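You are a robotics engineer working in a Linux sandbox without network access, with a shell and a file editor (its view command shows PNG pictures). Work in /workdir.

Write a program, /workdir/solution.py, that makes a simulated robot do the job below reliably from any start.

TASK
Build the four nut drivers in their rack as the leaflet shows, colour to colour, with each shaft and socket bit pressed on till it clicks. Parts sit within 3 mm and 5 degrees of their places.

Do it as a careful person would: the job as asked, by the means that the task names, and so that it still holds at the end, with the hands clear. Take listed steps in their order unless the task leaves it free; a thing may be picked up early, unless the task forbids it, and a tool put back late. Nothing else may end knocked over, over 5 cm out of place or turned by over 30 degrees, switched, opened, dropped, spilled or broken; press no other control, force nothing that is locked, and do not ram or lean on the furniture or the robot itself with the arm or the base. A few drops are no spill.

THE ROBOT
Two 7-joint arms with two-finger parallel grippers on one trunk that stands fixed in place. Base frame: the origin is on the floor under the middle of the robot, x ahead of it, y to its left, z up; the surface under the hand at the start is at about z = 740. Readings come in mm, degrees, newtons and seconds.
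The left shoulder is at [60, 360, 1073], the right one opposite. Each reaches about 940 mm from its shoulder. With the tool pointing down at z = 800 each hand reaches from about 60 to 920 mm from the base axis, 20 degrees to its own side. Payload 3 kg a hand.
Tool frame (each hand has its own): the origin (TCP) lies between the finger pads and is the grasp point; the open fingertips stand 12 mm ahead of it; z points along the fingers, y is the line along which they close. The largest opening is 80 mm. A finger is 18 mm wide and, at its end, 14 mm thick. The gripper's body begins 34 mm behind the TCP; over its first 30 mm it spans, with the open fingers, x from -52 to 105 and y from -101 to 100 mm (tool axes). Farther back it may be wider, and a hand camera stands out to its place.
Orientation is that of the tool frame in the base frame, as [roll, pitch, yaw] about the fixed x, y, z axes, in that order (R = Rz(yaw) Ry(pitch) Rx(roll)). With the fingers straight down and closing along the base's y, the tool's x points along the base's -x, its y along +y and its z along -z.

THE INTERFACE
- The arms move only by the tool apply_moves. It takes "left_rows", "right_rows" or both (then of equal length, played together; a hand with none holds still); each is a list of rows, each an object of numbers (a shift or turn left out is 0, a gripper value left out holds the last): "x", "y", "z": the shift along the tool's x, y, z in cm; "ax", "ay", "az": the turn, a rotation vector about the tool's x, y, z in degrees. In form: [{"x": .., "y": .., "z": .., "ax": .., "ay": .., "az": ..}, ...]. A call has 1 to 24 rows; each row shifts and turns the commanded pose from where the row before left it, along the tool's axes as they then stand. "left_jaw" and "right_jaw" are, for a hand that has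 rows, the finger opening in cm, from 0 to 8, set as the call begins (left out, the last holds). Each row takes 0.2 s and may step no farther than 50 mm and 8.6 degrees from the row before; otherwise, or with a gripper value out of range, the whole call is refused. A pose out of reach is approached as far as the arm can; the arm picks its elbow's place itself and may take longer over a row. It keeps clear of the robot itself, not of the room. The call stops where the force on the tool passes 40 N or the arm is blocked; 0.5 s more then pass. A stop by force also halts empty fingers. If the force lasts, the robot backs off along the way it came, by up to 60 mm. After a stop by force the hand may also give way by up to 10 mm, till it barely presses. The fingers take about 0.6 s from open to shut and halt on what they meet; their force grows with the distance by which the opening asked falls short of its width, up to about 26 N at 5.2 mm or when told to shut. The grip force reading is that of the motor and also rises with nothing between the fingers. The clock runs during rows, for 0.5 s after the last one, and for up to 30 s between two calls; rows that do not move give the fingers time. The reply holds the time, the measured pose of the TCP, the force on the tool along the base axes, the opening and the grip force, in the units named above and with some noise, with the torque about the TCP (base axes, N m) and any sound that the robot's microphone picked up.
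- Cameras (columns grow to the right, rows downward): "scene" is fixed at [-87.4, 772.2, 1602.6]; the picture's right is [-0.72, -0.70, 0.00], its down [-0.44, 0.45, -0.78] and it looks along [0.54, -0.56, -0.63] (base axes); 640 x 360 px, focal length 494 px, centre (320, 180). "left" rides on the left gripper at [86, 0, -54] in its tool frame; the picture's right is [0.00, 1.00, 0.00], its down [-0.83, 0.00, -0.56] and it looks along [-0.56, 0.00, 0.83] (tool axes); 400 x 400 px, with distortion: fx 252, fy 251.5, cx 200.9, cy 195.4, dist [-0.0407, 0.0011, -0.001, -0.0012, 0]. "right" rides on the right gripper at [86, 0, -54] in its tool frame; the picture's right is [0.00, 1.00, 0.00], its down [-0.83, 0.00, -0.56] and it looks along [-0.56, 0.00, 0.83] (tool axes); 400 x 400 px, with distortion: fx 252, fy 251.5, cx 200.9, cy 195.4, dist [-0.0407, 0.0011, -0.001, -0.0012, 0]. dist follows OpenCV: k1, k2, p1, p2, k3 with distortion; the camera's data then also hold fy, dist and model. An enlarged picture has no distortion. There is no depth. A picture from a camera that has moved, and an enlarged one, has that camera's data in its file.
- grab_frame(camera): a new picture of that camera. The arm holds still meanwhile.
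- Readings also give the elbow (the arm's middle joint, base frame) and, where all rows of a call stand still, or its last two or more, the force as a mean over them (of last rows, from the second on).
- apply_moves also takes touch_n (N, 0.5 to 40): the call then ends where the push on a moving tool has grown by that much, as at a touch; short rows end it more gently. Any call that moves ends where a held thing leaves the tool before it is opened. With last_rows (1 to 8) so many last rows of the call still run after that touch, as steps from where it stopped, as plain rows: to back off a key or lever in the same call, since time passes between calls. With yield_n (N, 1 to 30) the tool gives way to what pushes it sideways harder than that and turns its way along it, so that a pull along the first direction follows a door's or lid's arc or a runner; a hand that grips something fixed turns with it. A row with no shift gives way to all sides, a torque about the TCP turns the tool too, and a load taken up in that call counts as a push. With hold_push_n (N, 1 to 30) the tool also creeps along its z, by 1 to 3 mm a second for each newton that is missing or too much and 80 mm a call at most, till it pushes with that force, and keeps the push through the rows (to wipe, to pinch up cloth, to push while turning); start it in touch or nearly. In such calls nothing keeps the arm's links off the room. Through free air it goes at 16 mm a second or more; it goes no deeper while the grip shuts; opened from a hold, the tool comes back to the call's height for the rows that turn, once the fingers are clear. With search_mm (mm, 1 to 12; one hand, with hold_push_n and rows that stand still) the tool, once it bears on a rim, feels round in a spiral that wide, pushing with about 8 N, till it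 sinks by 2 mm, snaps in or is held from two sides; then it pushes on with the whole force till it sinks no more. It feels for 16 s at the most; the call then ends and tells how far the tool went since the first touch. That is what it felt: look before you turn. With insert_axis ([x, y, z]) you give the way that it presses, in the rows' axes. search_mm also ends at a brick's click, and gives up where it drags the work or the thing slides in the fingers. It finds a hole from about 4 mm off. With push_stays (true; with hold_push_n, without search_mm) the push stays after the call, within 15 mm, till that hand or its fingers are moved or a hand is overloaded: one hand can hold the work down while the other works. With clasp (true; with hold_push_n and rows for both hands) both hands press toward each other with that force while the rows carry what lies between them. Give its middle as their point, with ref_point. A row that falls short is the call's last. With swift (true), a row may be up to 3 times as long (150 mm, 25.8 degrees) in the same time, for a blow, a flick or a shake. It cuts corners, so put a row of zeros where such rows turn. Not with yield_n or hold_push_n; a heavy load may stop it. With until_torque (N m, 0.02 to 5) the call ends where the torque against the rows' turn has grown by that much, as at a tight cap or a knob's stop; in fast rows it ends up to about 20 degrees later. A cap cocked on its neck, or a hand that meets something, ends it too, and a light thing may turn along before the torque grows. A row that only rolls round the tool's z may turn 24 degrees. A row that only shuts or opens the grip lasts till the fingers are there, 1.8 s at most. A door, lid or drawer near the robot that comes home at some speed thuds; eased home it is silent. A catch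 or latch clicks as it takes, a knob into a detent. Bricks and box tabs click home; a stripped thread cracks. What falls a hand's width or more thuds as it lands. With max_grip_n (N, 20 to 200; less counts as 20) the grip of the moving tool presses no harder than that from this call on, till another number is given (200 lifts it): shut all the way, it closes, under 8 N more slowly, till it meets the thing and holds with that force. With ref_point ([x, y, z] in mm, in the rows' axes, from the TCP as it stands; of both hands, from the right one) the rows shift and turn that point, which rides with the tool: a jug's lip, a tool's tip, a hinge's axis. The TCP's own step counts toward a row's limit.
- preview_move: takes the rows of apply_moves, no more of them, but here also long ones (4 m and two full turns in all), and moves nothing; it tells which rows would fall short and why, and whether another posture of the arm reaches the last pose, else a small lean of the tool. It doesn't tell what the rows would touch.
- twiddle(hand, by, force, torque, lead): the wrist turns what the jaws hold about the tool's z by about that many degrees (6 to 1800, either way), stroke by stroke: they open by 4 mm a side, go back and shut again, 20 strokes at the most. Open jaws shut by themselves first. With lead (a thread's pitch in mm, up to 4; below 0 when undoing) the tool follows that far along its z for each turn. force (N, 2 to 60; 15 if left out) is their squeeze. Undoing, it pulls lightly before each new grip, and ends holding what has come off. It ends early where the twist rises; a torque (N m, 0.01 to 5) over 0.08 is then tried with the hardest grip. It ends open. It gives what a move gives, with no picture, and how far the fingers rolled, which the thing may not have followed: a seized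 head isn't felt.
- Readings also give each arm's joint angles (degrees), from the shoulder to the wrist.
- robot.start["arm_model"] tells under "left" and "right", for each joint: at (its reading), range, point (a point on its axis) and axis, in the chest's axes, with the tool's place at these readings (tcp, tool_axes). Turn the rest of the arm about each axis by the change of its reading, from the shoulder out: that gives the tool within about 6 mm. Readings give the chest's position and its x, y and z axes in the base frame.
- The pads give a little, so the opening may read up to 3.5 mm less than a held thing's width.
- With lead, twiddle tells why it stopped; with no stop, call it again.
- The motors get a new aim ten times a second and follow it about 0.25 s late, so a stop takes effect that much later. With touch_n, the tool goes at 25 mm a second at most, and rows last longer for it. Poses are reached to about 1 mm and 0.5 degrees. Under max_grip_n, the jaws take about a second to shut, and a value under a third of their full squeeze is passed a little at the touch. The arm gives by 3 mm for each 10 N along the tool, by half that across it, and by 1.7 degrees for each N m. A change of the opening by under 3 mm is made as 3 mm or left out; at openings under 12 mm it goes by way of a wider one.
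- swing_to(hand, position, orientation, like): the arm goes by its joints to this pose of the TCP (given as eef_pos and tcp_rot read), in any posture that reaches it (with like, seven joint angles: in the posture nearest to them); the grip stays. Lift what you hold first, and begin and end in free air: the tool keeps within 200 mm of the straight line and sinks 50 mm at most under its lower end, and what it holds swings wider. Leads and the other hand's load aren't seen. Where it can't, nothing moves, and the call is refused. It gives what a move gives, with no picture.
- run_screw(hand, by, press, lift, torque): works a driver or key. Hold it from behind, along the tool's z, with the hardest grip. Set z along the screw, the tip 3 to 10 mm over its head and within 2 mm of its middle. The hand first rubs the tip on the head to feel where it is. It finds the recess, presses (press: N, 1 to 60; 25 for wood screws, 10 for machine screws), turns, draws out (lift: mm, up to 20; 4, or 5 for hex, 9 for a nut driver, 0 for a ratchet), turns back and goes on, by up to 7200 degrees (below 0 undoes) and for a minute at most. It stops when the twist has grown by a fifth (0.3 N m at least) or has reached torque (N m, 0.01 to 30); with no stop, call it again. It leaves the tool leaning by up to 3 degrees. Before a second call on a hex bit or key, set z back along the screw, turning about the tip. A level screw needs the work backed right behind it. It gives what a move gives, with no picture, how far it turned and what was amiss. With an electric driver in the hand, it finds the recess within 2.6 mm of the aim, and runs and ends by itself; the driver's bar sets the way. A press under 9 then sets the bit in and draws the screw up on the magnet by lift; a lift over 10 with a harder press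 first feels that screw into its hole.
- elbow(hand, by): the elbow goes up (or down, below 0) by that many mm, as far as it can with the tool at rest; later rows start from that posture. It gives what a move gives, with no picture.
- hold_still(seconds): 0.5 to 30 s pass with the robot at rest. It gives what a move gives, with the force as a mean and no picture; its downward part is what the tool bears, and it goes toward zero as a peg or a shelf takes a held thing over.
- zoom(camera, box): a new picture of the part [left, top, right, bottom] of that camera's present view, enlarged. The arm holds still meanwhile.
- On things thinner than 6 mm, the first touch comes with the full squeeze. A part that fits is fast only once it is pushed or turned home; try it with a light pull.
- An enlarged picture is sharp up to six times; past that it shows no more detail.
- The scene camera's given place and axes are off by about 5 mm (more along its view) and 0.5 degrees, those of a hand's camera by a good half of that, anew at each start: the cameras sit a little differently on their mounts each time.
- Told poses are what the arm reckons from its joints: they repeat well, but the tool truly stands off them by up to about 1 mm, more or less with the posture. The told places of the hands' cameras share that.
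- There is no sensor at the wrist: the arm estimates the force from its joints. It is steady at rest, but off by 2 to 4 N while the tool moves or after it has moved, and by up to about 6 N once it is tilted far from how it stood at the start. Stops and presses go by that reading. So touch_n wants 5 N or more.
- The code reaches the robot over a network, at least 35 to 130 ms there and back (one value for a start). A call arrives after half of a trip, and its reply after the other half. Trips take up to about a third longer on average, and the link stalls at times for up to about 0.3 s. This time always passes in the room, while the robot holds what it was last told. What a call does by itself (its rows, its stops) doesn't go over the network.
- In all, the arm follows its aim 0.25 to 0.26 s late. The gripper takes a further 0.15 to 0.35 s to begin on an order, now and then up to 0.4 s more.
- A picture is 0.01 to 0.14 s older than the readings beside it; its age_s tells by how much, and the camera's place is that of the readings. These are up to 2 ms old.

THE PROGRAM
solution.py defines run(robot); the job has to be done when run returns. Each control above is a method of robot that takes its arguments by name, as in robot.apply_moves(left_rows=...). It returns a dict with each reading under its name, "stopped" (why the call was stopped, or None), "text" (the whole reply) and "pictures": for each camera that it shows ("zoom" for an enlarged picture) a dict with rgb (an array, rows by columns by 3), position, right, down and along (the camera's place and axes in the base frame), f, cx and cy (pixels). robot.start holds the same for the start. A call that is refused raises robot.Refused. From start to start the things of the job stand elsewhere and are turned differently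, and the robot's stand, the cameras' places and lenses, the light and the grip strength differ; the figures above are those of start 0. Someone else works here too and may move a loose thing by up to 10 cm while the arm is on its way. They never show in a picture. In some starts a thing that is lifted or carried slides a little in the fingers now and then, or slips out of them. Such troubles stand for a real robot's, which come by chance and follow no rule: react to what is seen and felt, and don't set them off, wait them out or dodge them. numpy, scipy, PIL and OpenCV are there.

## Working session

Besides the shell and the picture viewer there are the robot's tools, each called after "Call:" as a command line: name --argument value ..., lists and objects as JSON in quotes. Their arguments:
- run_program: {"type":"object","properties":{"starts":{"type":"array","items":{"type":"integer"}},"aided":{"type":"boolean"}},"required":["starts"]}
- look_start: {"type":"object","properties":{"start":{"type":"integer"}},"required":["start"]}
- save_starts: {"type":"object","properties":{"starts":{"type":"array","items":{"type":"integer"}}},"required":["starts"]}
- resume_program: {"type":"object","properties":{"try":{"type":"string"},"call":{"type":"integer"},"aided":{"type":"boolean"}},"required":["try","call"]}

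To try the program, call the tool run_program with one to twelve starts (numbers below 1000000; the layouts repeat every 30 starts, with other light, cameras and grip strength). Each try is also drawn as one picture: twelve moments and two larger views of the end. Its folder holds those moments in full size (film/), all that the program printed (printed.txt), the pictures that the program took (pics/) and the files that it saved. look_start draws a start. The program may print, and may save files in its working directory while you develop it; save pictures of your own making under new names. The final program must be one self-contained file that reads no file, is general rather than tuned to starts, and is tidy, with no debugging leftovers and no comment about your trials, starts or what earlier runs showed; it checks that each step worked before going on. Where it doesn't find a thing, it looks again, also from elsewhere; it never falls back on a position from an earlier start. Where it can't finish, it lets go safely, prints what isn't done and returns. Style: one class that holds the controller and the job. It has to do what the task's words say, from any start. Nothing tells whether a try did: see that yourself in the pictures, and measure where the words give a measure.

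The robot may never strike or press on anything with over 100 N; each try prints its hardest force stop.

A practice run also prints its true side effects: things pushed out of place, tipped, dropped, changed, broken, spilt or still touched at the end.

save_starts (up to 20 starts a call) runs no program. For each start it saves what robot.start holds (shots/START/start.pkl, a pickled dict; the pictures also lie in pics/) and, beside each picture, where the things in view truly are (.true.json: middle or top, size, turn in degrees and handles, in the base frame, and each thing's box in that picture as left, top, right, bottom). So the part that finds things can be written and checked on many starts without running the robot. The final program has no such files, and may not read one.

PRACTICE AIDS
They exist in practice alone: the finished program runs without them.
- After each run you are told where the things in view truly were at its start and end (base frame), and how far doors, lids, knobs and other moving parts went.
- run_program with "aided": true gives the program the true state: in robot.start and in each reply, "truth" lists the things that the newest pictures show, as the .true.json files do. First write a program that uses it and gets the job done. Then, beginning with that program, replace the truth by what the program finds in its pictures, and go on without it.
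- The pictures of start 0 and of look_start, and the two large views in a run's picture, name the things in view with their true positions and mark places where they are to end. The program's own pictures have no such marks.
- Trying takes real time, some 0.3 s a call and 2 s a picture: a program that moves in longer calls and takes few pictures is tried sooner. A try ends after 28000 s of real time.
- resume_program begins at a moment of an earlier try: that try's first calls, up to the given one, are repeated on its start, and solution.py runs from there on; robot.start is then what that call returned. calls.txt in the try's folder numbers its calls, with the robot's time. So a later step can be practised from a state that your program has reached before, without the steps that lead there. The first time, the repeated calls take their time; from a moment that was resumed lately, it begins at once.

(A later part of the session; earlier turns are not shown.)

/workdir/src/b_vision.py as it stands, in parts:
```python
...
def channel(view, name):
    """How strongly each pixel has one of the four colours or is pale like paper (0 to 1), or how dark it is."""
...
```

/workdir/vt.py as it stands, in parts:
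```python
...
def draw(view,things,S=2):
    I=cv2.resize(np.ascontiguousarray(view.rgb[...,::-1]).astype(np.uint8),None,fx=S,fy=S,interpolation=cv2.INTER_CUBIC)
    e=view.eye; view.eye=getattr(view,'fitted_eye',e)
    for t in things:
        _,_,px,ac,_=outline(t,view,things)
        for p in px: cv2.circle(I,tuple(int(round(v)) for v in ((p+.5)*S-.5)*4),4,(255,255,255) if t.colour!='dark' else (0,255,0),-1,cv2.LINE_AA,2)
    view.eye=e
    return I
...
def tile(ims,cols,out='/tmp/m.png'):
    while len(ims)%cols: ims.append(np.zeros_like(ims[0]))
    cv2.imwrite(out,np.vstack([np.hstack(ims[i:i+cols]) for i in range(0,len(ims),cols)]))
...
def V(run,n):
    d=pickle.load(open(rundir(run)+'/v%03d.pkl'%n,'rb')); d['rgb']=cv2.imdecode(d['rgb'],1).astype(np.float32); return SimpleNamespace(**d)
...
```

View /tmp/m.png

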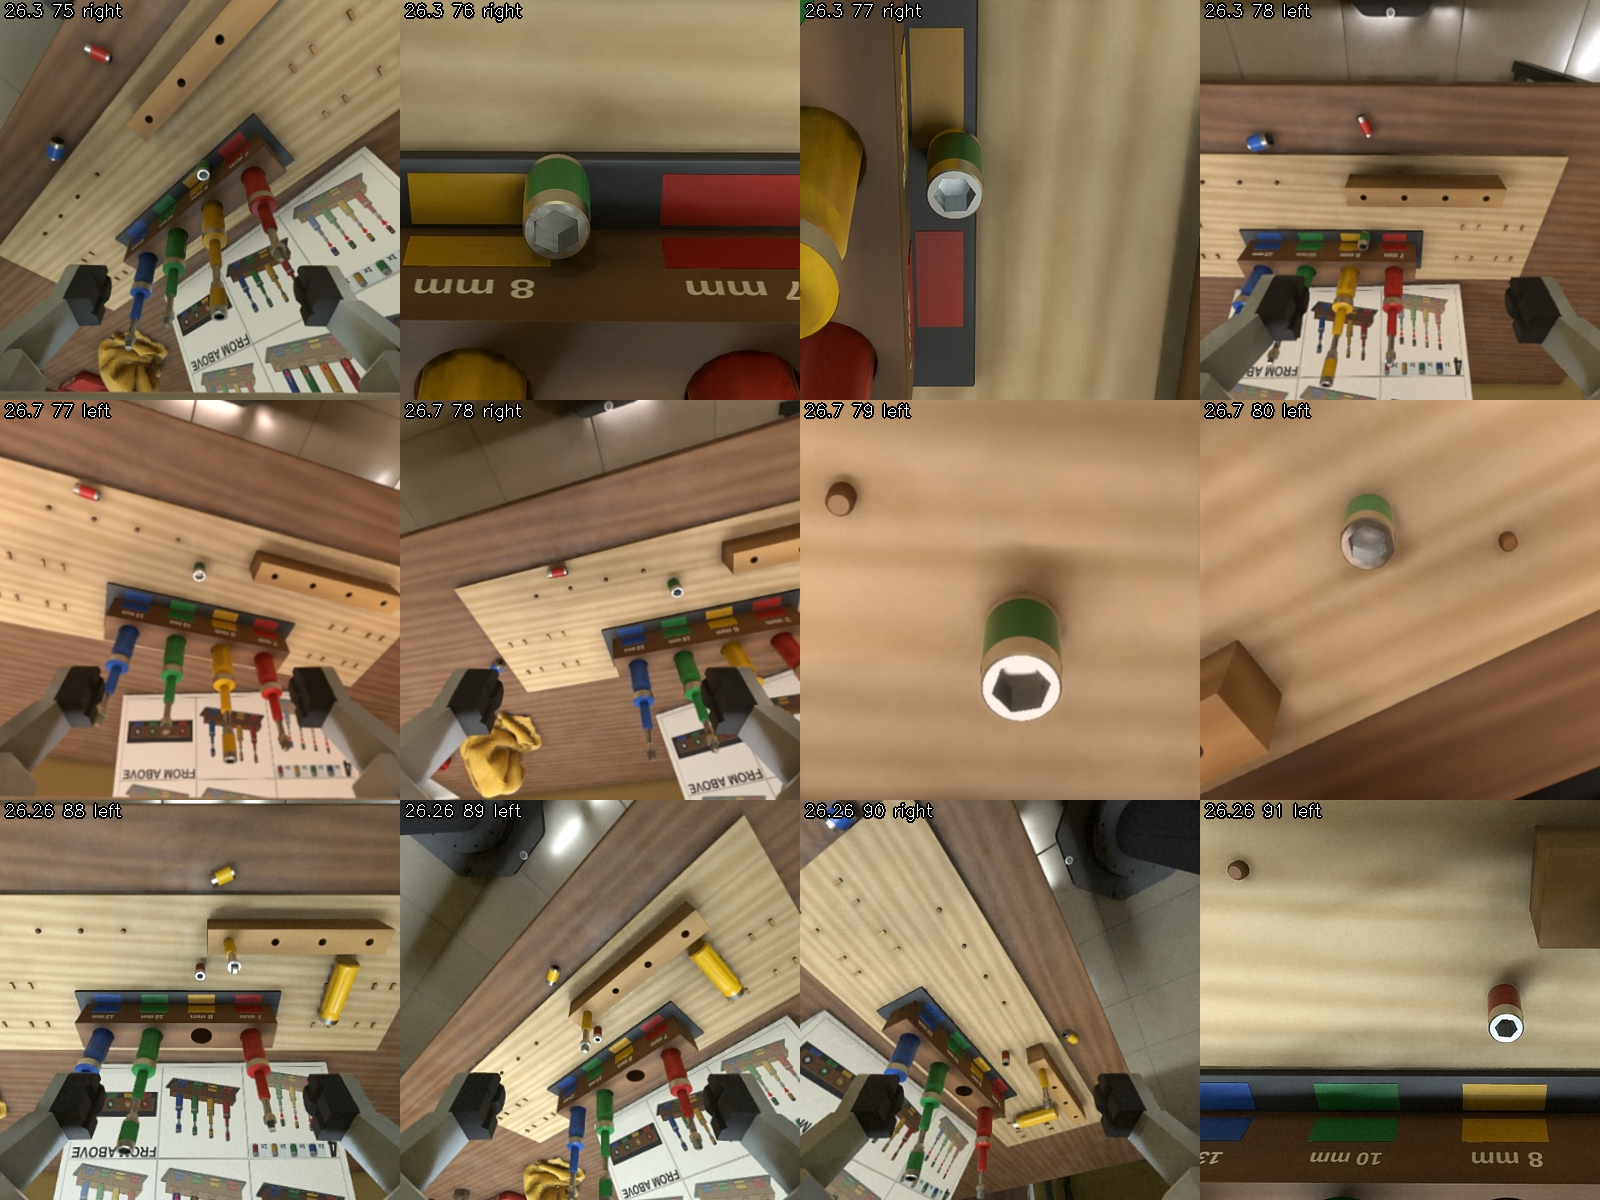

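```bash
cd /workdir && export OMP_NUM_THREADS=1 && python sm.py 26.3 425 475; echo; python sm.py 26.26 55 135
```

```text
#433 v74 t676 offered: <green bit held [468.4 44.8 948.2] ax [-0. -0.0 1.] m [0.5, 0.6]> [-0.4 -0.1 -0.0] [-1. -0. 0.0] [[0.1 -0.0 -0.0] [-0.3 0.7 0.0]] TRUE [469.0, 46.0, 947.0] tilt 2 err [-0.5 -1.1 2.7]
#436 v74 t681 grip: right [469.0 44.2 962.8] [-177.6 -0.3 0.0] F [1.0 1.6 2.1] w 14.4 snap
#443 v74 t692 swing (IK diff [9. 2. 0. -2. 0. -1. -63.] late -0.8): right [511.4 -24.6 994.2] [-179.5 0.8 -63.2] F [1.3 -0.6 1.0] w 0.0 snapthud stopped (right hand): the held thing left the tool; the commanded pose
#443 v74 t692 SETBACK: build it slipped out of the fingers
#446 v75 t698 strays: <green bit unseen [511.4 -24.6 740.] ax [1. 0. 0.] m [0.5, 0.6]> [[1.3 [508.5 -17.4 757.]]] TRUE [509.0, -19.0, 766.0] tilt 0 err [3.9 -5.6 -26.]
#452 v77 t705 identify: <green bit [508.1 -18.5 767.1] ax [-0.0 -0.0 1.] m [0.7, 0.4]> [[b 0.2] [b 0.2] [b 0.2] [b 0.6]] 0.1 TRUE [509.0, -19.0, 766.0] tilt 0 err [-0.9 0.4 2.6]
#457 v78 t713 strays: <green bit unseen [511.4 -24.6 740.] ax [1. 0. 0.] m [0.5, 0.6]> [[0.8 [508.4 -16.6 757.]]] TRUE [509.0, -19.0, 766.0] tilt 0 err [3.9 -5.6 -26.]
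#459 v79 t716 strays: <green bit unseen [511.4 -24.6 740.] ax [1. 0. 0.] m [0.5, 0.6]> [] TRUE [509.0, -19.0, 766.0] tilt 0 err [3.9 -5.6 -26.]
#462 v80 t721 strays: <green bit unseen [511.4 -24.6 740.] ax [1. 0. 0.] m [0.5, 0.6]> [[1.2 [505.7 -16.1 757.]]] TRUE [509.0, -19.0, 766.0] tilt 0 err [3.9 -5.6 -26.]
#464 v81 t723 strays: <green bit unseen [511.4 -24.6 740.] ax [1. 0. 0.] m [0.5, 0.6]> [] TRUE [509.0, -19.0, 766.0] tilt 0 err [3.9 -5.6 -26.]
#466 v82 t726 strays: <green bit unseen [511.4 -24.6 740.] ax [1. 0. 0.] m [0.5, 0.6]> [[0.9 [508.3 -21.4 757.]]] TRUE [509.0, -19.0, 766.0] tilt 0 err [3.9 -5.6 -26.]
#468 v83 t728 strays: <green bit unseen [511.4 -24.6 740.] ax [1. 0. 0.] m [0.5, 0.6]> [] TRUE [509.0, -19.0, 766.0] tilt 0 err [3.9 -5.6 -26.]
#470 v84 t730 strays: <green bit unseen [511.4 -24.6 740.] ax [1. 0. 0.] m [0.5, 0.6]> [[0.6 [507.5 -4.0 757.]]] TRUE [509.0, -19.0, 766.0] tilt 0 err [3.9 -5.6 -26.]
#472 v85 t732 strays: <green bit unseen [511.4 -24.6 740.] ax [1. 0. 0.] m [0.5, 0.6]> [] TRUE [509.0, -19.0, 766.0] tilt 0 err [3.9 -5.6 -26.]
#472 v85 t732 SETBACK: search it is nowhere to be seen
#474 v86 t738 strays: <green bit unseen [511.4 -24.6 740.] ax [1. 0. 0.] m [0.5, 0.6]> [[1.2 [508.4 -17.1 757.]]] TRUE [509.0, -19.0, 766.0] tilt 0 err [3.9 -5.6 -26.]

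#59 v24 t94 identify: <red bit [394.3 -78.8 746.7] ax [-0.9 0.3 -0.0] m [0.9, 0.9]> [[s 0.4] [s 0.4] [b 0.9] [b 0.9]] -0.7 TRUE [395.0, -77.0, 746.0] tilt 90 err [-2.0 -1.3 0.7]
#59 v24 t94 found: <red bit loose [394.3 -78.8 746.1] ax [0.9 -0.3 0.] m []> TRUE [395.0, -77.0, 746.0] tilt 90 err [0.7 -2.3 0.1]
#59 v24 t94 strays: <blue bit unseen None ax None m []> []
#59 v24 t94 strays: <blue bit unseen None ax None m []> [[0.2 [496.1 -294.6 757.]]]
#63 v26 t104 identify: <blue bit [495.2 -297.0 750.8] ax [-1. -0.0 -0.0] m [0.9, 0.9]> [[b 0.2] [b 0.3] [b 0.3] [b 0.9]] -0.8 TRUE [498.0, -295.0, 749.0] tilt 90 err [-4.2 -2.1 1.8]
#63 v26 t104 found: <blue bit loose [495.3 -296.7 749.1] ax [1. 0.0 0.] m []> TRUE [498.0, -295.0, 749.0] tilt 90 err [-1.1 -1.7 0.1]
#63 v26 t104 plan: <yellow handle loose [578.7 241.2 761.8] ax [1. -0. 0.0] m [0.8]> left True -6.0 ([587.7 241.2 763.9] [180. 0.6 180.]) 38.0 55 [55. -0. 2.] TRUE [580.0, 240.0, 762.0] tilt 90 err [-1.2 1.2 -0.1]
#68 v27 t125 refit: <yellow handle loose [562.4 239.6 761.8] ax [1. -0. 0.] m [0.6]> ([532.7 241.2 761.4] [0. -89.4 180.]) TRUE [550.0, 239.0, 762.0] tilt 90 err [12.4 0.6 -0.1]
#68 v27 t125 SETBACK: build no hand gets at it
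#70 v27 t127 plan: <yellow handle loose [562.4 239.6 761.8] ax [1. -0. 0.] m [0.6]> left False -11.8 ([562.4 239.6 763.8] [-180. -0.3 -0.2]) 38.0 46.0 [-46. 0. 2.] TRUE [550.0, 239.0, 762.0] tilt 90 err [12.4 0.6 -0.1]
#73 v28 t134 refit: <yellow handle loose [548.0 240.2 761.5] ax [1. 0. 0.0] m [0.8]> ([516.4 239.8 761.5] [-0.1 -89.7 179.8]) TRUE [550.0, 239.0, 762.0] tilt 90 err [-1.9 1.2 -0.4]
#73 v28 t134 plan: <yellow handle loose [548.0 240.2 761.5] ax [1. 0. 0.0] m [0.8]> left False -11.5 ([548.0 240.2 763.5] [-180. -0.6 0.2]) 38.0 46.0 [-46. 0. 2.] TRUE [550.0, 239.0, 762.0] tilt 90 err [-1.9 1.2 -0.4]
#77 v29 t138 refit: <yellow handle loose [547.7 240.1 761.4] ax [1. 0. 0.0] m [0.8]> ([502.0 240.0 761.1] [-0.1 -89.4 -179.7]) TRUE [550.0, 239.0, 762.0] tilt 90 err [-2.2 1.1 -0.5]
#80 v29 t143 grip: left [547.8 240.7 763.5] [179.9 -0.5 0.3] F [0.0 0.1 2.1] w 28.1
#81 v29 t144 SETBACK: build the fingers missed it
#87 v30 t151 strays: <yellow handle unseen [547.7 240.1 761.4] ax [1. 0. 0.0] m [0.8]> [[0.0 [541.6 235.7 757.]] [2.1 [774.5 -311.6 757.]]] TRUE [550.0, 239.0, 762.0] tilt 90 err [-2.2 1.1 -0.5]
#93 v32 t160 identify: <yellow handle [548.2 239.0 759.9] ax [1. -0. -0.] m [0.8, 0.9]> [[h 0.6] [h 0.6] [h 0.8] [h 0.8]] 0.3 TRUE [550.0, 239.0, 762.0] tilt 90 err [-1.7 0.0 -2.0]
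#93 v32 t160 found: <yellow handle loose [547.9 239.3 761.9] ax [1. -0. 0.] m [0.8]> TRUE [550.0, 239.0, 762.0] tilt 90 err [-2.0 0.3 -0.0]
#93 v32 t160 plan: <yellow handle loose [547.9 239.3 761.9] ax [1. -0. 0.] m [0.8]> left False -10.2 ([547.9 239.3 763.9] [-180. -0. -0.1]) 38.0 46.0 [-46. 0. 2.] TRUE [550.0, 239.0, 762.0] tilt 90 err [-2.0 0.3 -0.0]
#97 v33 t166 refit: <yellow handle loose [547.5 240.5 761.7] ax [1. 0. 0.0] m [0.8]> ([501.9 239.4 761.9] [-2.4 -90. -177.8]) TRUE [550.0, 239.0, 762.0] tilt 90 err [-2.4 1.5 -0.2]
#101 v33 t171 grip: left [547.6 240.4 764.0] [-179.8 -0.5 -0.1] F [0.7 -0.3 1.0] w 28.1
#102 v33 t173 SETBACK: build the fingers missed it
#108 v34 t180 strays: <yellow handle unseen [547.5 240.5 761.7] ax [1. 0. 0.0] m [0.8]> [[3.0 [468.2 255.2 757.]] [0.0 [541.6 236.3 757.]] [2.1 [773.7 -309.0 757.]]] TRUE [550.0, 240.0, 762.0] tilt 90 err [-2.4 0.5 -0.2]
#114 v36 t189 identify: <yellow handle [548.4 239.3 760.] ax [1. -0. -0.] m [0.8, 0.9]> [[h 0.5] [h 0.6] [h 0.8] [h 0.8]] 0.4 TRUE [550.0, 240.0, 762.0] tilt 90 err [-1.5 -0.6 -2.]
#114 v36 t189 found: <yellow handle loose [548.2 239.5 761.9] ax [1. -0. 0.] m [0.8]> TRUE [550.0, 240.0, 762.0] tilt 90 err [-1.7 -0.4 -0.0]
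#114 v36 t189 plan: <green handle loose [579.9 -182.6 761.8] ax [1. -0.0 0.0] m [0.8]> right True -6.2 ([588.9 -182.7 764.0] [180. 0.8 179.6]) 38.0 55 [55. -0. 2.] TRUE [580.0, -180.0, 762.0] tilt 90 err [-0.0 -2.6 -0.1]
#119 v37 t198 refit: <green handle loose [580.6 -180.7 761.5] ax [1. -0.0 -0.] m [0.8]> ([533.9 -182.3 761.2] [0.2 -89.2 179.4]) TRUE [580.0, -180.0, 762.0] tilt 90 err [0.6 -0.7 -0.4]
#126 v37 t206 grip: right [589.8 -180.4 763.9] [179.7 -0.1 179.6] F [-0.4 3.0 2.0] w 24.6
#128 v37 t209 meeting: [([519.2 29.1 899.] [-180. 88. -90.])] -1.6
```

```bash
cd /workdir && ls runs/026_start3 | grep -v '^v[0-9]' ; sed -n '436,446p' runs/026_start3/calls.txt | cut -c1-400
```

```text
calls.txt
film
film.png
log.txt
pics
printed.txt
solution.py
436 680.6 s apply_moves
437 681.8 s apply_moves
438 683.0 s apply_moves
439 683.9 s apply_moves
440 684.8 s apply_moves
441 688.7 s swing_to
442 689.6 s apply_moves
443 691.8 s swing_to
444 696.7 s swing_to
445 698.2 s apply_moves
446 698.3 s grab_frame
```

```bash
cd /workdir && export OMP_NUM_THREADS=1 && for d in runs/02[2-6]_*; do grep -n "slipped" $d/log.txt | while IFS=: read n rest; do echo "== $d"; head -n $n $d/log.txt | grep -E "grip: (left|right)|swing \(|meeting|slipped|plan:" | tail -4 | cut -c1-210; done; done
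```

```text
== runs/023_start7
#81 v30 t143   swing (IK diff [   5.   -3.  -11.   -5. -105.  -38.  164.] late -4.1): left [540.60 240.10 928.00] [-179.90 -0.30 179.50] F [-1.00 -0.10 -1.20] w 24.80 J [ 11   4   3 137   0  39  14]   
#81 v30 t143 meeting: [([470.99  28.28 939.  ] [180.  88.  90.])] -3.93 
#82 v30 t143   swing (IK diff [   5.   -3.  -11.   -5. -105.  -38.  164.] late -4.1): left [540.60 240.10 928.00] [-179.90 -0.30 179.50] F [-1.00 -0.10 -1.20] w 24.80 J [ 11   4   3 137   0  39  14]   
#85 v30 t148 SETBACK: build it slipped out of the fingers 
== runs/026_start11
#265 v71 t459 plan: <blue handle loose [480.4  205.16 761.87] ax [ 1.   -0.    0.01] m [0.93]> left True 0.60 ([489.37 205.12 763.98] [180.    0.7 179.8]) 38.00 55 [55. -0.  2.]  TRUE [480.0, 205.0, 762.0] tilt
#274 v72 t473 grip: left [490.30 204.60 763.80] [179.90 -0.10 179.70] F [0.80 0.10 -0.40] w 24.80 J [ 19  24   1 143  -1  13  20]   
#276 v72 t475 meeting: [([419.31 -68.67 939.  ] [180.  88.  90.])] -3.99 
#280 v72 t483 SETBACK: build it slipped out of the fingers 
== runs/026_start11
#534 v110 t880 meeting: [([419.77  51.32 939.  ] [180.  88.  90.])] -4.57 
#535 v110 t883   swing (IK diff [  5.  19.   5. -10. -37. -34.  64.] late 0.1): left [385.70 -58.50 840.10] [-167.70 -1.20 165.20] F [0.40 0.60 -0.80] w 0.00 J [ 34  20  17 135  14  21  22] snap stopped (left h
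#535 v110 t883   swing (IK diff [ 19.  49.   4. -36. -99. -56. 165.] late -2.4): left [385.70 -58.50 840.10] [-167.70 -1.20 165.20] F [0.40 0.60 -0.80] w 0.00 J [ 34  20  17 135  14  21  22] snap stopped (left 
#535 v110 t883 SETBACK: build it slipped out of the fingers 
== runs/026_start11
#586 v118 t972 grip: left [402.60 -216.70 762.90] [179.90 -0.50 180.00] F [-0.30 1.30 0.40] w 12.60 J [ 50  48  10  96 -11  38  66] snapthud  
#588 v118 t975 meeting: [([419.77  51.32 939.  ] [180.  88.  90.])] -4.57 
#592 v118 t984   swing (IK diff [ 0. -0. -0.  0.  0. -0. -0.] late 1.0): left [309.70 51.00 1059.00] [179.10 88.10 89.20] F [-0.40 -1.80 -3.90] w 0.00 J [  16  -29   12  171  113   77 -143] snapthudthud stopped
#592 v118 t984 SETBACK: build it slipped out of the fingers 
== runs/026_start16
#99 v32 t161 meeting: [([570.68  78.38 939.  ] [180.  88.  90.])] -5.26 
#109 v34 t176 grip: right [572.00 63.10 964.90] [158.20 -0.10 -179.90] F [-0.90 -2.10 0.10] w 24.40 J [ 27  22  11 110  22  38  20]   
#344 v81 t529   swing (IK diff [-1.  0.  2. -0. -2.  0.  1.] late 1.2): right [647.00 111.60 929.60] [179.80 3.30 -134.90] F [-0.80 -2.10 -0.20] w 0.00 J [34 44  6 75 -5 58 -4] thud stopped (right hand): the he
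#344 v81 t529 SETBACK: build it slipped out of the fingers 
== runs/026_start26
#475 v85 t719 meeting: [([469.28  29.06 899.  ] [ 180.   88. -110.])] -2.59 
#486 v87 t738 grip: left [472.30 38.10 925.00] [178.30 0.00 -20.20] F [-0.90 0.40 3.10] w 10.80 J [  22    8   16  133   -1   39 -162] snap  
#492 v87 t749   swing (IK diff [  5.  -2.   4.  11.   1.  -9. -92.] late -1.3): left [519.20 63.80 949.50] [179.60 0.90 34.50] F [-0.30 1.70 0.50] w 0.00 J [  18    9   15  127   -2   44 -112] snapthud stopped 
#492 v87 t749 SETBACK: build it slipped out of the fingers 
== runs/026_start3
#424 v72 t661 meeting: [([469.11  50.13 939.  ] [180.  88.  90.])] -4.53 
#436 v74 t681 grip: right [469.00 44.20 962.80] [-177.60 -0.30 0.00] F [1.00 1.60 2.10] w 14.40 J [  26   12   19  122   -3   45 -133] snap  
#443 v74 t692   swing (IK diff [  9.   2.   0.  -2.   0.  -1. -63.] late -0.8): right [511.40 -24.60 994.20] [-179.50 0.80 -63.20] F [1.30 -0.60 1.00] w 0.00 J [ 24   7  13 122  -1  51 -79] snapthud stopped (ri
#443 v74 t692 SETBACK: build it slipped out of the fingers 
== runs/026_start7
#147 v35 t221 plan: <red handle loose [ 532.41 -247.14  761.88] ax [1.   0.01 0.02] m [0.83]> right True 0.00 ([ 541.37 -247.04  764.05] [ 180.     1.1 -179.4]) 38.00 55 [55. -0.  2.]  TRUE [530.0, -245.0, 762.
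#155 v36 t235 grip: right [540.00 -245.10 763.70] [-179.70 -0.40 -179.40] F [0.70 0.40 1.20] w 24.80 J [ 12  27   1 136  -2  17  15]   
#157 v36 t237 meeting: [([471.06 -31.65 899.  ] [ 180.   88. -110.])] -2.32 
#161 v36 t245 SETBACK: build it slipped out of the fingers 
== runs/026_start7
#436 v74 t658 meeting: [([370.72  27.78 899.  ] [-180.   88.  -90.])] -3.13 
#450 v76 t680 grip: left [371.10 34.40 922.20] [178.50 0.50 -0.10] F [1.20 -1.40 0.90] w 14.40 J [  32   -2   14  147    4   35 -137] snap  
#456 v76 t691   swing (IK diff [  3.  -9.   1.  19.   4. -11. -72.] late -0.8): left [448.40 4.70 957.40] [179.60 1.60 59.80] F [-0.60 1.60 -0.70] w 0.00 J [ 30   5  12 131   1  44 -78] snapthud stopped (left h
#456 v76 t691 SETBACK: build it slipped out of the fingers 
```

```bash
cd /workdir && export OMP_NUM_THREADS=1 && python sm.py 26.16 70 150 | cut -c1-230; python sm.py 26.11 165 200 | cut -c1-230;  python sm.py 26.7 60 150 'refit|SETB|plan'| cut -c1-230
```

```text
#71 v26 t117 down: left [501.0 67.9 762.3] [-179.9 -0.1 120.2] F [-3.5 0.2 3.4] w 24.4
#75 v27 t120 refit: <red bit loose [500.5 65.1 755.0] ax [0.8 0.5 0.] m [0.9]> ([490.1 61.7 755.1] [-90. -0. -59.7]) TRUE [502.0, 67.0, 755.0] tilt 90 err [-0.1 -1.0 0.0]
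#75 v27 t120 plan: <yellow handle loose [629.2 290.4 761.9] ax [1. 0. 0.] m [0.8]> left True -6.2 ([638.2 290.4 763.9] [180. 0.3 -179.8]) 38.0 55 [55. -0. 2.] TRUE [630.0, 290.0, 762.0] tilt 90 err [-0.7 0.4 -0.0]
#80 v28 t133 refit: <yellow handle loose [620.6 289.5 761.8] ax [1. -0.0 0.] m [0.3]> ([583.2 290.3 761.6] [0.2 -89.7 180.]) TRUE [584.0, 291.0, 762.0] tilt 90 err [36.6 -1.4 -0.1]
#80 v28 t133 SETBACK: build it is not where it was
#84 v29 t139 strays: <yellow handle unseen [629.2 290.4 761.9] ax [1. 0. 0.] m [0.3]> [[0.0 [574.6 287.4 757.]] [1.9 [505.1 265.2 757.]] [2.5 [601.8 -109.5 757.]] [1.9 [845.0 -271.3 757.]]] TRUE [584.0, 291.0, 762.0] tilt 90 err [
#89 v31 t147 identify: <yellow handle [573.4 290.8 762.8] ax [-1. 0.0 -0.0] m [0.8, 0.7]> [[h 0.7] [h 0.7] [h 0.7] [h 0.7]] 0.0 TRUE [584.0, 291.0, 762.0] tilt 90 err [-10.5 -0.1 0.8]
#89 v31 t147 found: <yellow handle loose [573.5 290.8 762.] ax [-1. 0.0 -0.] m [0.3]> TRUE [584.0, 291.0, 762.0] tilt 90 err [-10.4 -0.1 0.]
#89 v31 t147 plan: <yellow handle loose [573.5 290.8 762.] ax [-1. 0.0 -0.] m [0.3]> left True -5.9 ([565.6 291.1 764.8] [180. 20. -2.6]) 38.0 55 [51.6 0. -15.8] TRUE [584.0, 291.0, 762.0] tilt 90 err [-10.4 -0.1 0.]
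#93 v32 t154 refit: <yellow handle loose [575.3 291.3 761.9] ax [-1. 0.0 0.] m [0.5]> ([619.5 288.7 762.0] [179.6 -90. 177.8]) TRUE [584.0, 291.0, 762.0] tilt 90 err [-8.6 0.3 -0.0]
#97 v32 t159 grip: left [567.7 291.2 765.1] [-180.0 20.1 -2.0] F [-0.7 -1.1 -0.7] w 24.4
#99 v32 t161 meeting: [([570.6 78.3 939.] [180. 88. 90.])] -5.2
#106 v34 t170 offered: <yellow handle held [571.7 76.4 932.2] ax [0.0 -0.3 0.9] m [0.1, 0.4]> [-1.5 0.9 2.2] [-0.9 0.0 0.3] [[-0. -0.0 -0.0] [0.2 0.1 0.1]] TRUE [571.0, 81.0, 923.0] tilt 158 err [0.7 -4.6 9.2]
#109 v34 t176 grip: right [572.0 63.1 964.9] [158.2 -0.1 -179.9] F [-0.9 -2.1 0.1] w 24.4
#118 v34 t192 observer: ([600.9 273.9 934.1] [180. 36.2 104.9]) 0
#121 v36 t193 compare: <yellow handle held [642.8 110.9 849.3] ax [-0. -0. 1.] m [0.5, 0.6]> <dark rack [644.3 110.9 795.0] ax [0. -0. 1.] m [0.7, 0.5]> [[-0.4 0.2 -0.0] [0.8 0.6 -0.4]] TRUE [644.0, 112.0, 840.0] tilt 179 err [-1.
#121 v36 t193 grip: [2.2 1.0 82.4] [0.7 0. 81.2] [-0. -0. -1.] [-0.3 -0.6 0.0]
#128 v36 t202 touch 9.1: right [646.9 111.7 853.6] [180.0 0.4 -135.0] F [0.5 -2.3 3.0] w 24.4 STOP14
#132 v38 t204 compare: <yellow handle held [645.1 110.2 850.5] ax [0.0 0.0 1.] m [0.5, 0.6]> <dark rack [645.1 110.6 795.0] ax [0. -0. 1.] m [0.9, 0.7]> [[0.0 -0.1 0.0] [0.0 0.5 -0.8]] TRUE [645.0, 112.0, 842.0] tilt 180 err [0.1 
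#132 v38 t204 grip: [2.5 0.3 82.5] [2.2 1.0 82.4] [-0.0 -0. -1.] [0.5 -0.9 0.0]
#138 v38 t213 touch 8.9: right [646.7 112.0 853.5] [180.0 0.9 -135.0] F [0.3 -1.8 0.2] w 24.4 STOP14
#142 v40 t216 compare: <yellow handle held [645.0 110.9 851.0] ax [0.0 0.0 1.] m [0.5, 0.6]> <dark rack [644.9 110.9 795.] ax [0. -0. 1.] m [0.8, 0.7]> [[-0.0 -0.0 0.0] [0.0 0.3 -0.6]] TRUE [645.0, 112.0, 842.0] tilt 179 err [0.0 
#142 v40 t216 grip: [3.2 0.3 83.0] [2.5 0.3 82.5] [-0.0 -0. -1.] [0.3 -0.6 0.0]
#145 v40 t222 touch 8.6: right [646.7 112.3 853.7] [-179.8 1.2 -135.0] F [-1.0 0.5 1.8] w 24.4 STOP14
#146 v40 t224 SETBACK: build it does not go in
#168 v52 t305 sits: <yellow handle [495.3 -38.5 807.1] ax [-0. -0. 1.] m [0.8]> [0.3 0.2 -0.8] TRUE [495.0, -37.0, 808.0] tilt 0 err [0.3 -1.5 -0.8]
#168 v52 t305 plan: <green handle loose [478.2 -278.0 761.9] ax [1. 0. 0.0] m [0.8]> right True -5.6 ([487.2 -278.0 764.0] [180. 0.8 -179.8]) 38.0 55 [55. -0. 2.] TRUE [480.0, -280.0, 762.0] tilt 90 err [-1.7 1.9 -0.1]
#174 v53 t314 refit: <green handle loose [489.7 -280.6 761.8] ax [1. 0.0 0.0] m [0.4]> ([432.2 -278.1 761.2] [-0.6 -89.2 -179.3]) TRUE [510.0, -280.0, 762.0] tilt 90 err [-20.3 -0.6 -0.1]
#174 v53 t314 SETBACK: build it is not where it was
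#178 v54 t320 strays: <green handle unseen [478.2 -278.0 761.9] ax [1. 0. 0.0] m [0.4]> [[0.1 [507.4 -275.3 757.]]] TRUE [510.0, -280.0, 762.0] tilt 90 err [-31.7 1.9 -0.1]
#182 v56 t329 identify: <green handle [510.9 -279.8 763.2] ax [1. 0.0 0.] m [0.6, 0.7]> [[h 0.5] [h 0.5] [h 0.6] [h 0.6]] 0.5 TRUE [510.0, -280.0, 762.0] tilt 90 err [0.9 0.1 1.2]
#182 v56 t329 found: <green handle loose [511.2 -279.7 762.] ax [1. 0.0 0.] m [0.4]> TRUE [510.0, -280.0, 762.0] tilt 90 err [1.2 0.2 0.]
#182 v56 t329 plan: <green handle loose [511.2 -279.7 762.] ax [1. 0.0 0.] m [0.4]> right True -5.3 ([520.2 -279.3 764.] [-180. 0. -177.4]) 38.0 55 [55. 0. 2.] TRUE [510.0, -280.0, 762.0] tilt 90 err [1.2 0.2 0.]
#186 v57 t335 refit: <green handle loose [511.8 -279.9 761.7] ax [1. 0.0 -0.0] m [0.7]> ([465.3 -281.7 762.] [-1.4 -90. -176.]) TRUE [510.0, -280.0, 762.0] tilt 90 err [1.8 0.0 -0.2]
#190 v57 t341 grip: right [521.3 -279.1 763.2] [-180.0 -0.8 -177.8] F [-0.6 0.2 -1.6] w 28.3
#191 v57 t342 SETBACK: build the fingers missed it
#197 v58 t351 strays: <green handle unseen [511.8 -279.9 761.7] ax [1. 0.0 -0.0] m [0.7]> [[0.1 [506.2 -275.5 757.]]] TRUE [510.0, -280.0, 762.0] tilt 90 err [1.8 0.0 -0.2]
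#98 v29 t150 plan: <green handle loose [531.8 -182.4 761.8] ax [1. 0.0 0.0] m [0.8]> right True -6.0 ([540.7 -182.3 764.0] [180. 1.1 -179.5]) 38.0 55 [55. -0. 2.] TRUE [530.0, -180.0, 762.0] tilt 90 err [1.8 -2.4 -0.1]
#104 v30 t159 refit: <green handle loose [531.1 -180.3 761.5] ax [1. 0.0 0.] m [0.7]> ([485.8 -182.8 761.0] [0.3 -88.9 -179.8]) TRUE [530.0, -180.0, 762.0] tilt 90 err [1.1 -0.3 -0.4]
#147 v35 t221 plan: <red handle loose [532.4 -247.1 761.8] ax [1. 0.0 0.0] m [0.8]> right True 0.0 ([541.3 -247.0 764.0] [180. 1.1 -179.4]) 38.0 55 [55. -0. 2.] TRUE [530.0, -245.0, 762.0] tilt 90 err [2.4 -2.1 -0.1]
```

```bash
cd /workdir && export OMP_NUM_THREADS=1 && python vt.py 26.16 4 28 30 31 32 26.0 75-78 26.16 118-121
```

```text
(no output)
```

View /tmp/m.png

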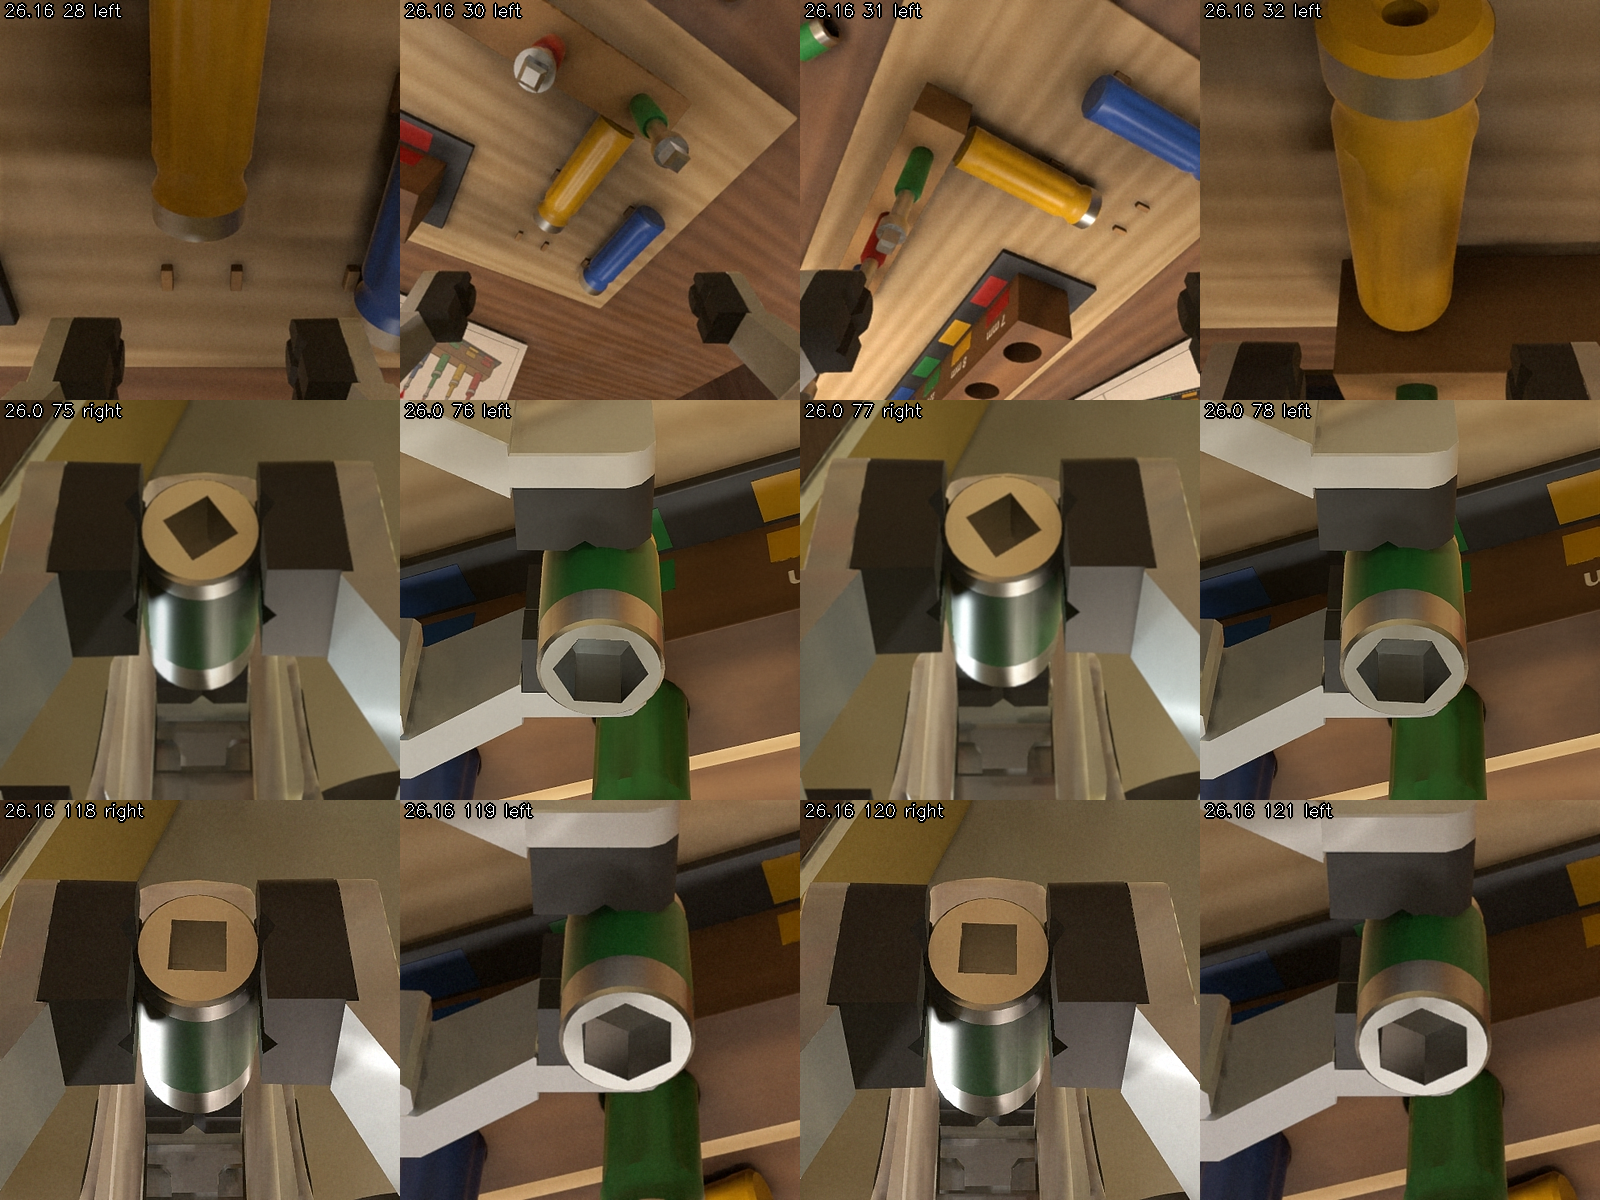

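```bash
cd /workdir && export OMP_NUM_THREADS=1 && cat > /tmp/a.py <<'E'
import sys; sys.argv[0]='vt.py'; exec(open('/workdir/vt.py').read().split("if __name__=='__main__'")[0])
ims=[]
for r,n in (('26.0',75),('26.0',76),('26.16',118),('26.16',119)):
    v=V(r,n); rr,g,b=cv2.split(cv2.GaussianBlur(v.rgb,(0,0),.7)); t=rr+g+b+15; u,w=(rr-g)/t,(b-g)/t
    part=v.world['parts']['bit','green']
    for I in (draw(v,[part],1), cv2.cvtColor((channel(v,'green')*255).astype(np.uint8),8), cv2.cvtColor((np.clip(.5-u/.3,0,1)*255).astype(np.uint8),8), cv2.cvtColor((np.clip(.5-w/.3,0,1)*255).astype(np.uint8),8)): ims.append(I)
    if n in(75,118):
        y=235 if n==75 else 255
        print(u[y,130:270:8]); print(w[y,130:270:8]); print(u[180:320:8,215]); print(w[180:320:8,215])
tile(ims,4)
E
python /tmp/a.py
```

```text
[ 0.02  0.01  0.01 -0.02 -0.01 -0.03 -0.08 -0.1  -0.09 -0.04  0.    0.   -0.01 -0.04 -0.08 -0.05  0.07  0.02]
[-0.07 -0.1  -0.1  -0.01 -0.   -0.01 -0.08 -0.15 -0.15 -0.1  -0.05 -0.05 -0.07 -0.1  -0.15 -0.13 -0.09 -0.03]
[ 0.05  0.01  0.01  0.01  0.    0.    0.    0.01 -0.   -0.   -0.    0.    0.01  0.01  0.06  0.05  0.02  0.01]
[-0.07 -0.03 -0.03 -0.05 -0.04 -0.05 -0.05 -0.04 -0.05 -0.05 -0.05 -0.03 -0.02 -0.03 -0.09 -0.1  -0.07 -0.06]
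[ 0.02  0.05  0.   -0.   -0.01 -0.03 -0.08 -0.09 -0.1  -0.03  0.01 -0.01  0.   -0.01  0.    0.01  0.05  0.03]
[-0.04 -0.05 -0.    0.   -0.01 -0.04 -0.09 -0.13 -0.14 -0.08 -0.05 -0.07 -0.06 -0.07 -0.06 -0.06 -0.06 -0.02]
[ 0.11  0.1   0.09  0.05  0.03  0.02  0.02  0.01  0.   -0.01 -0.    0.   -0.    0.01  0.03  0.03  0.03  0.05]
[-0.12 -0.12 -0.12 -0.06 -0.03 -0.04 -0.04 -0.05 -0.05 -0.06 -0.06 -0.05 -0.06 -0.05 -0.03 -0.03 -0.02 -0.04]
```

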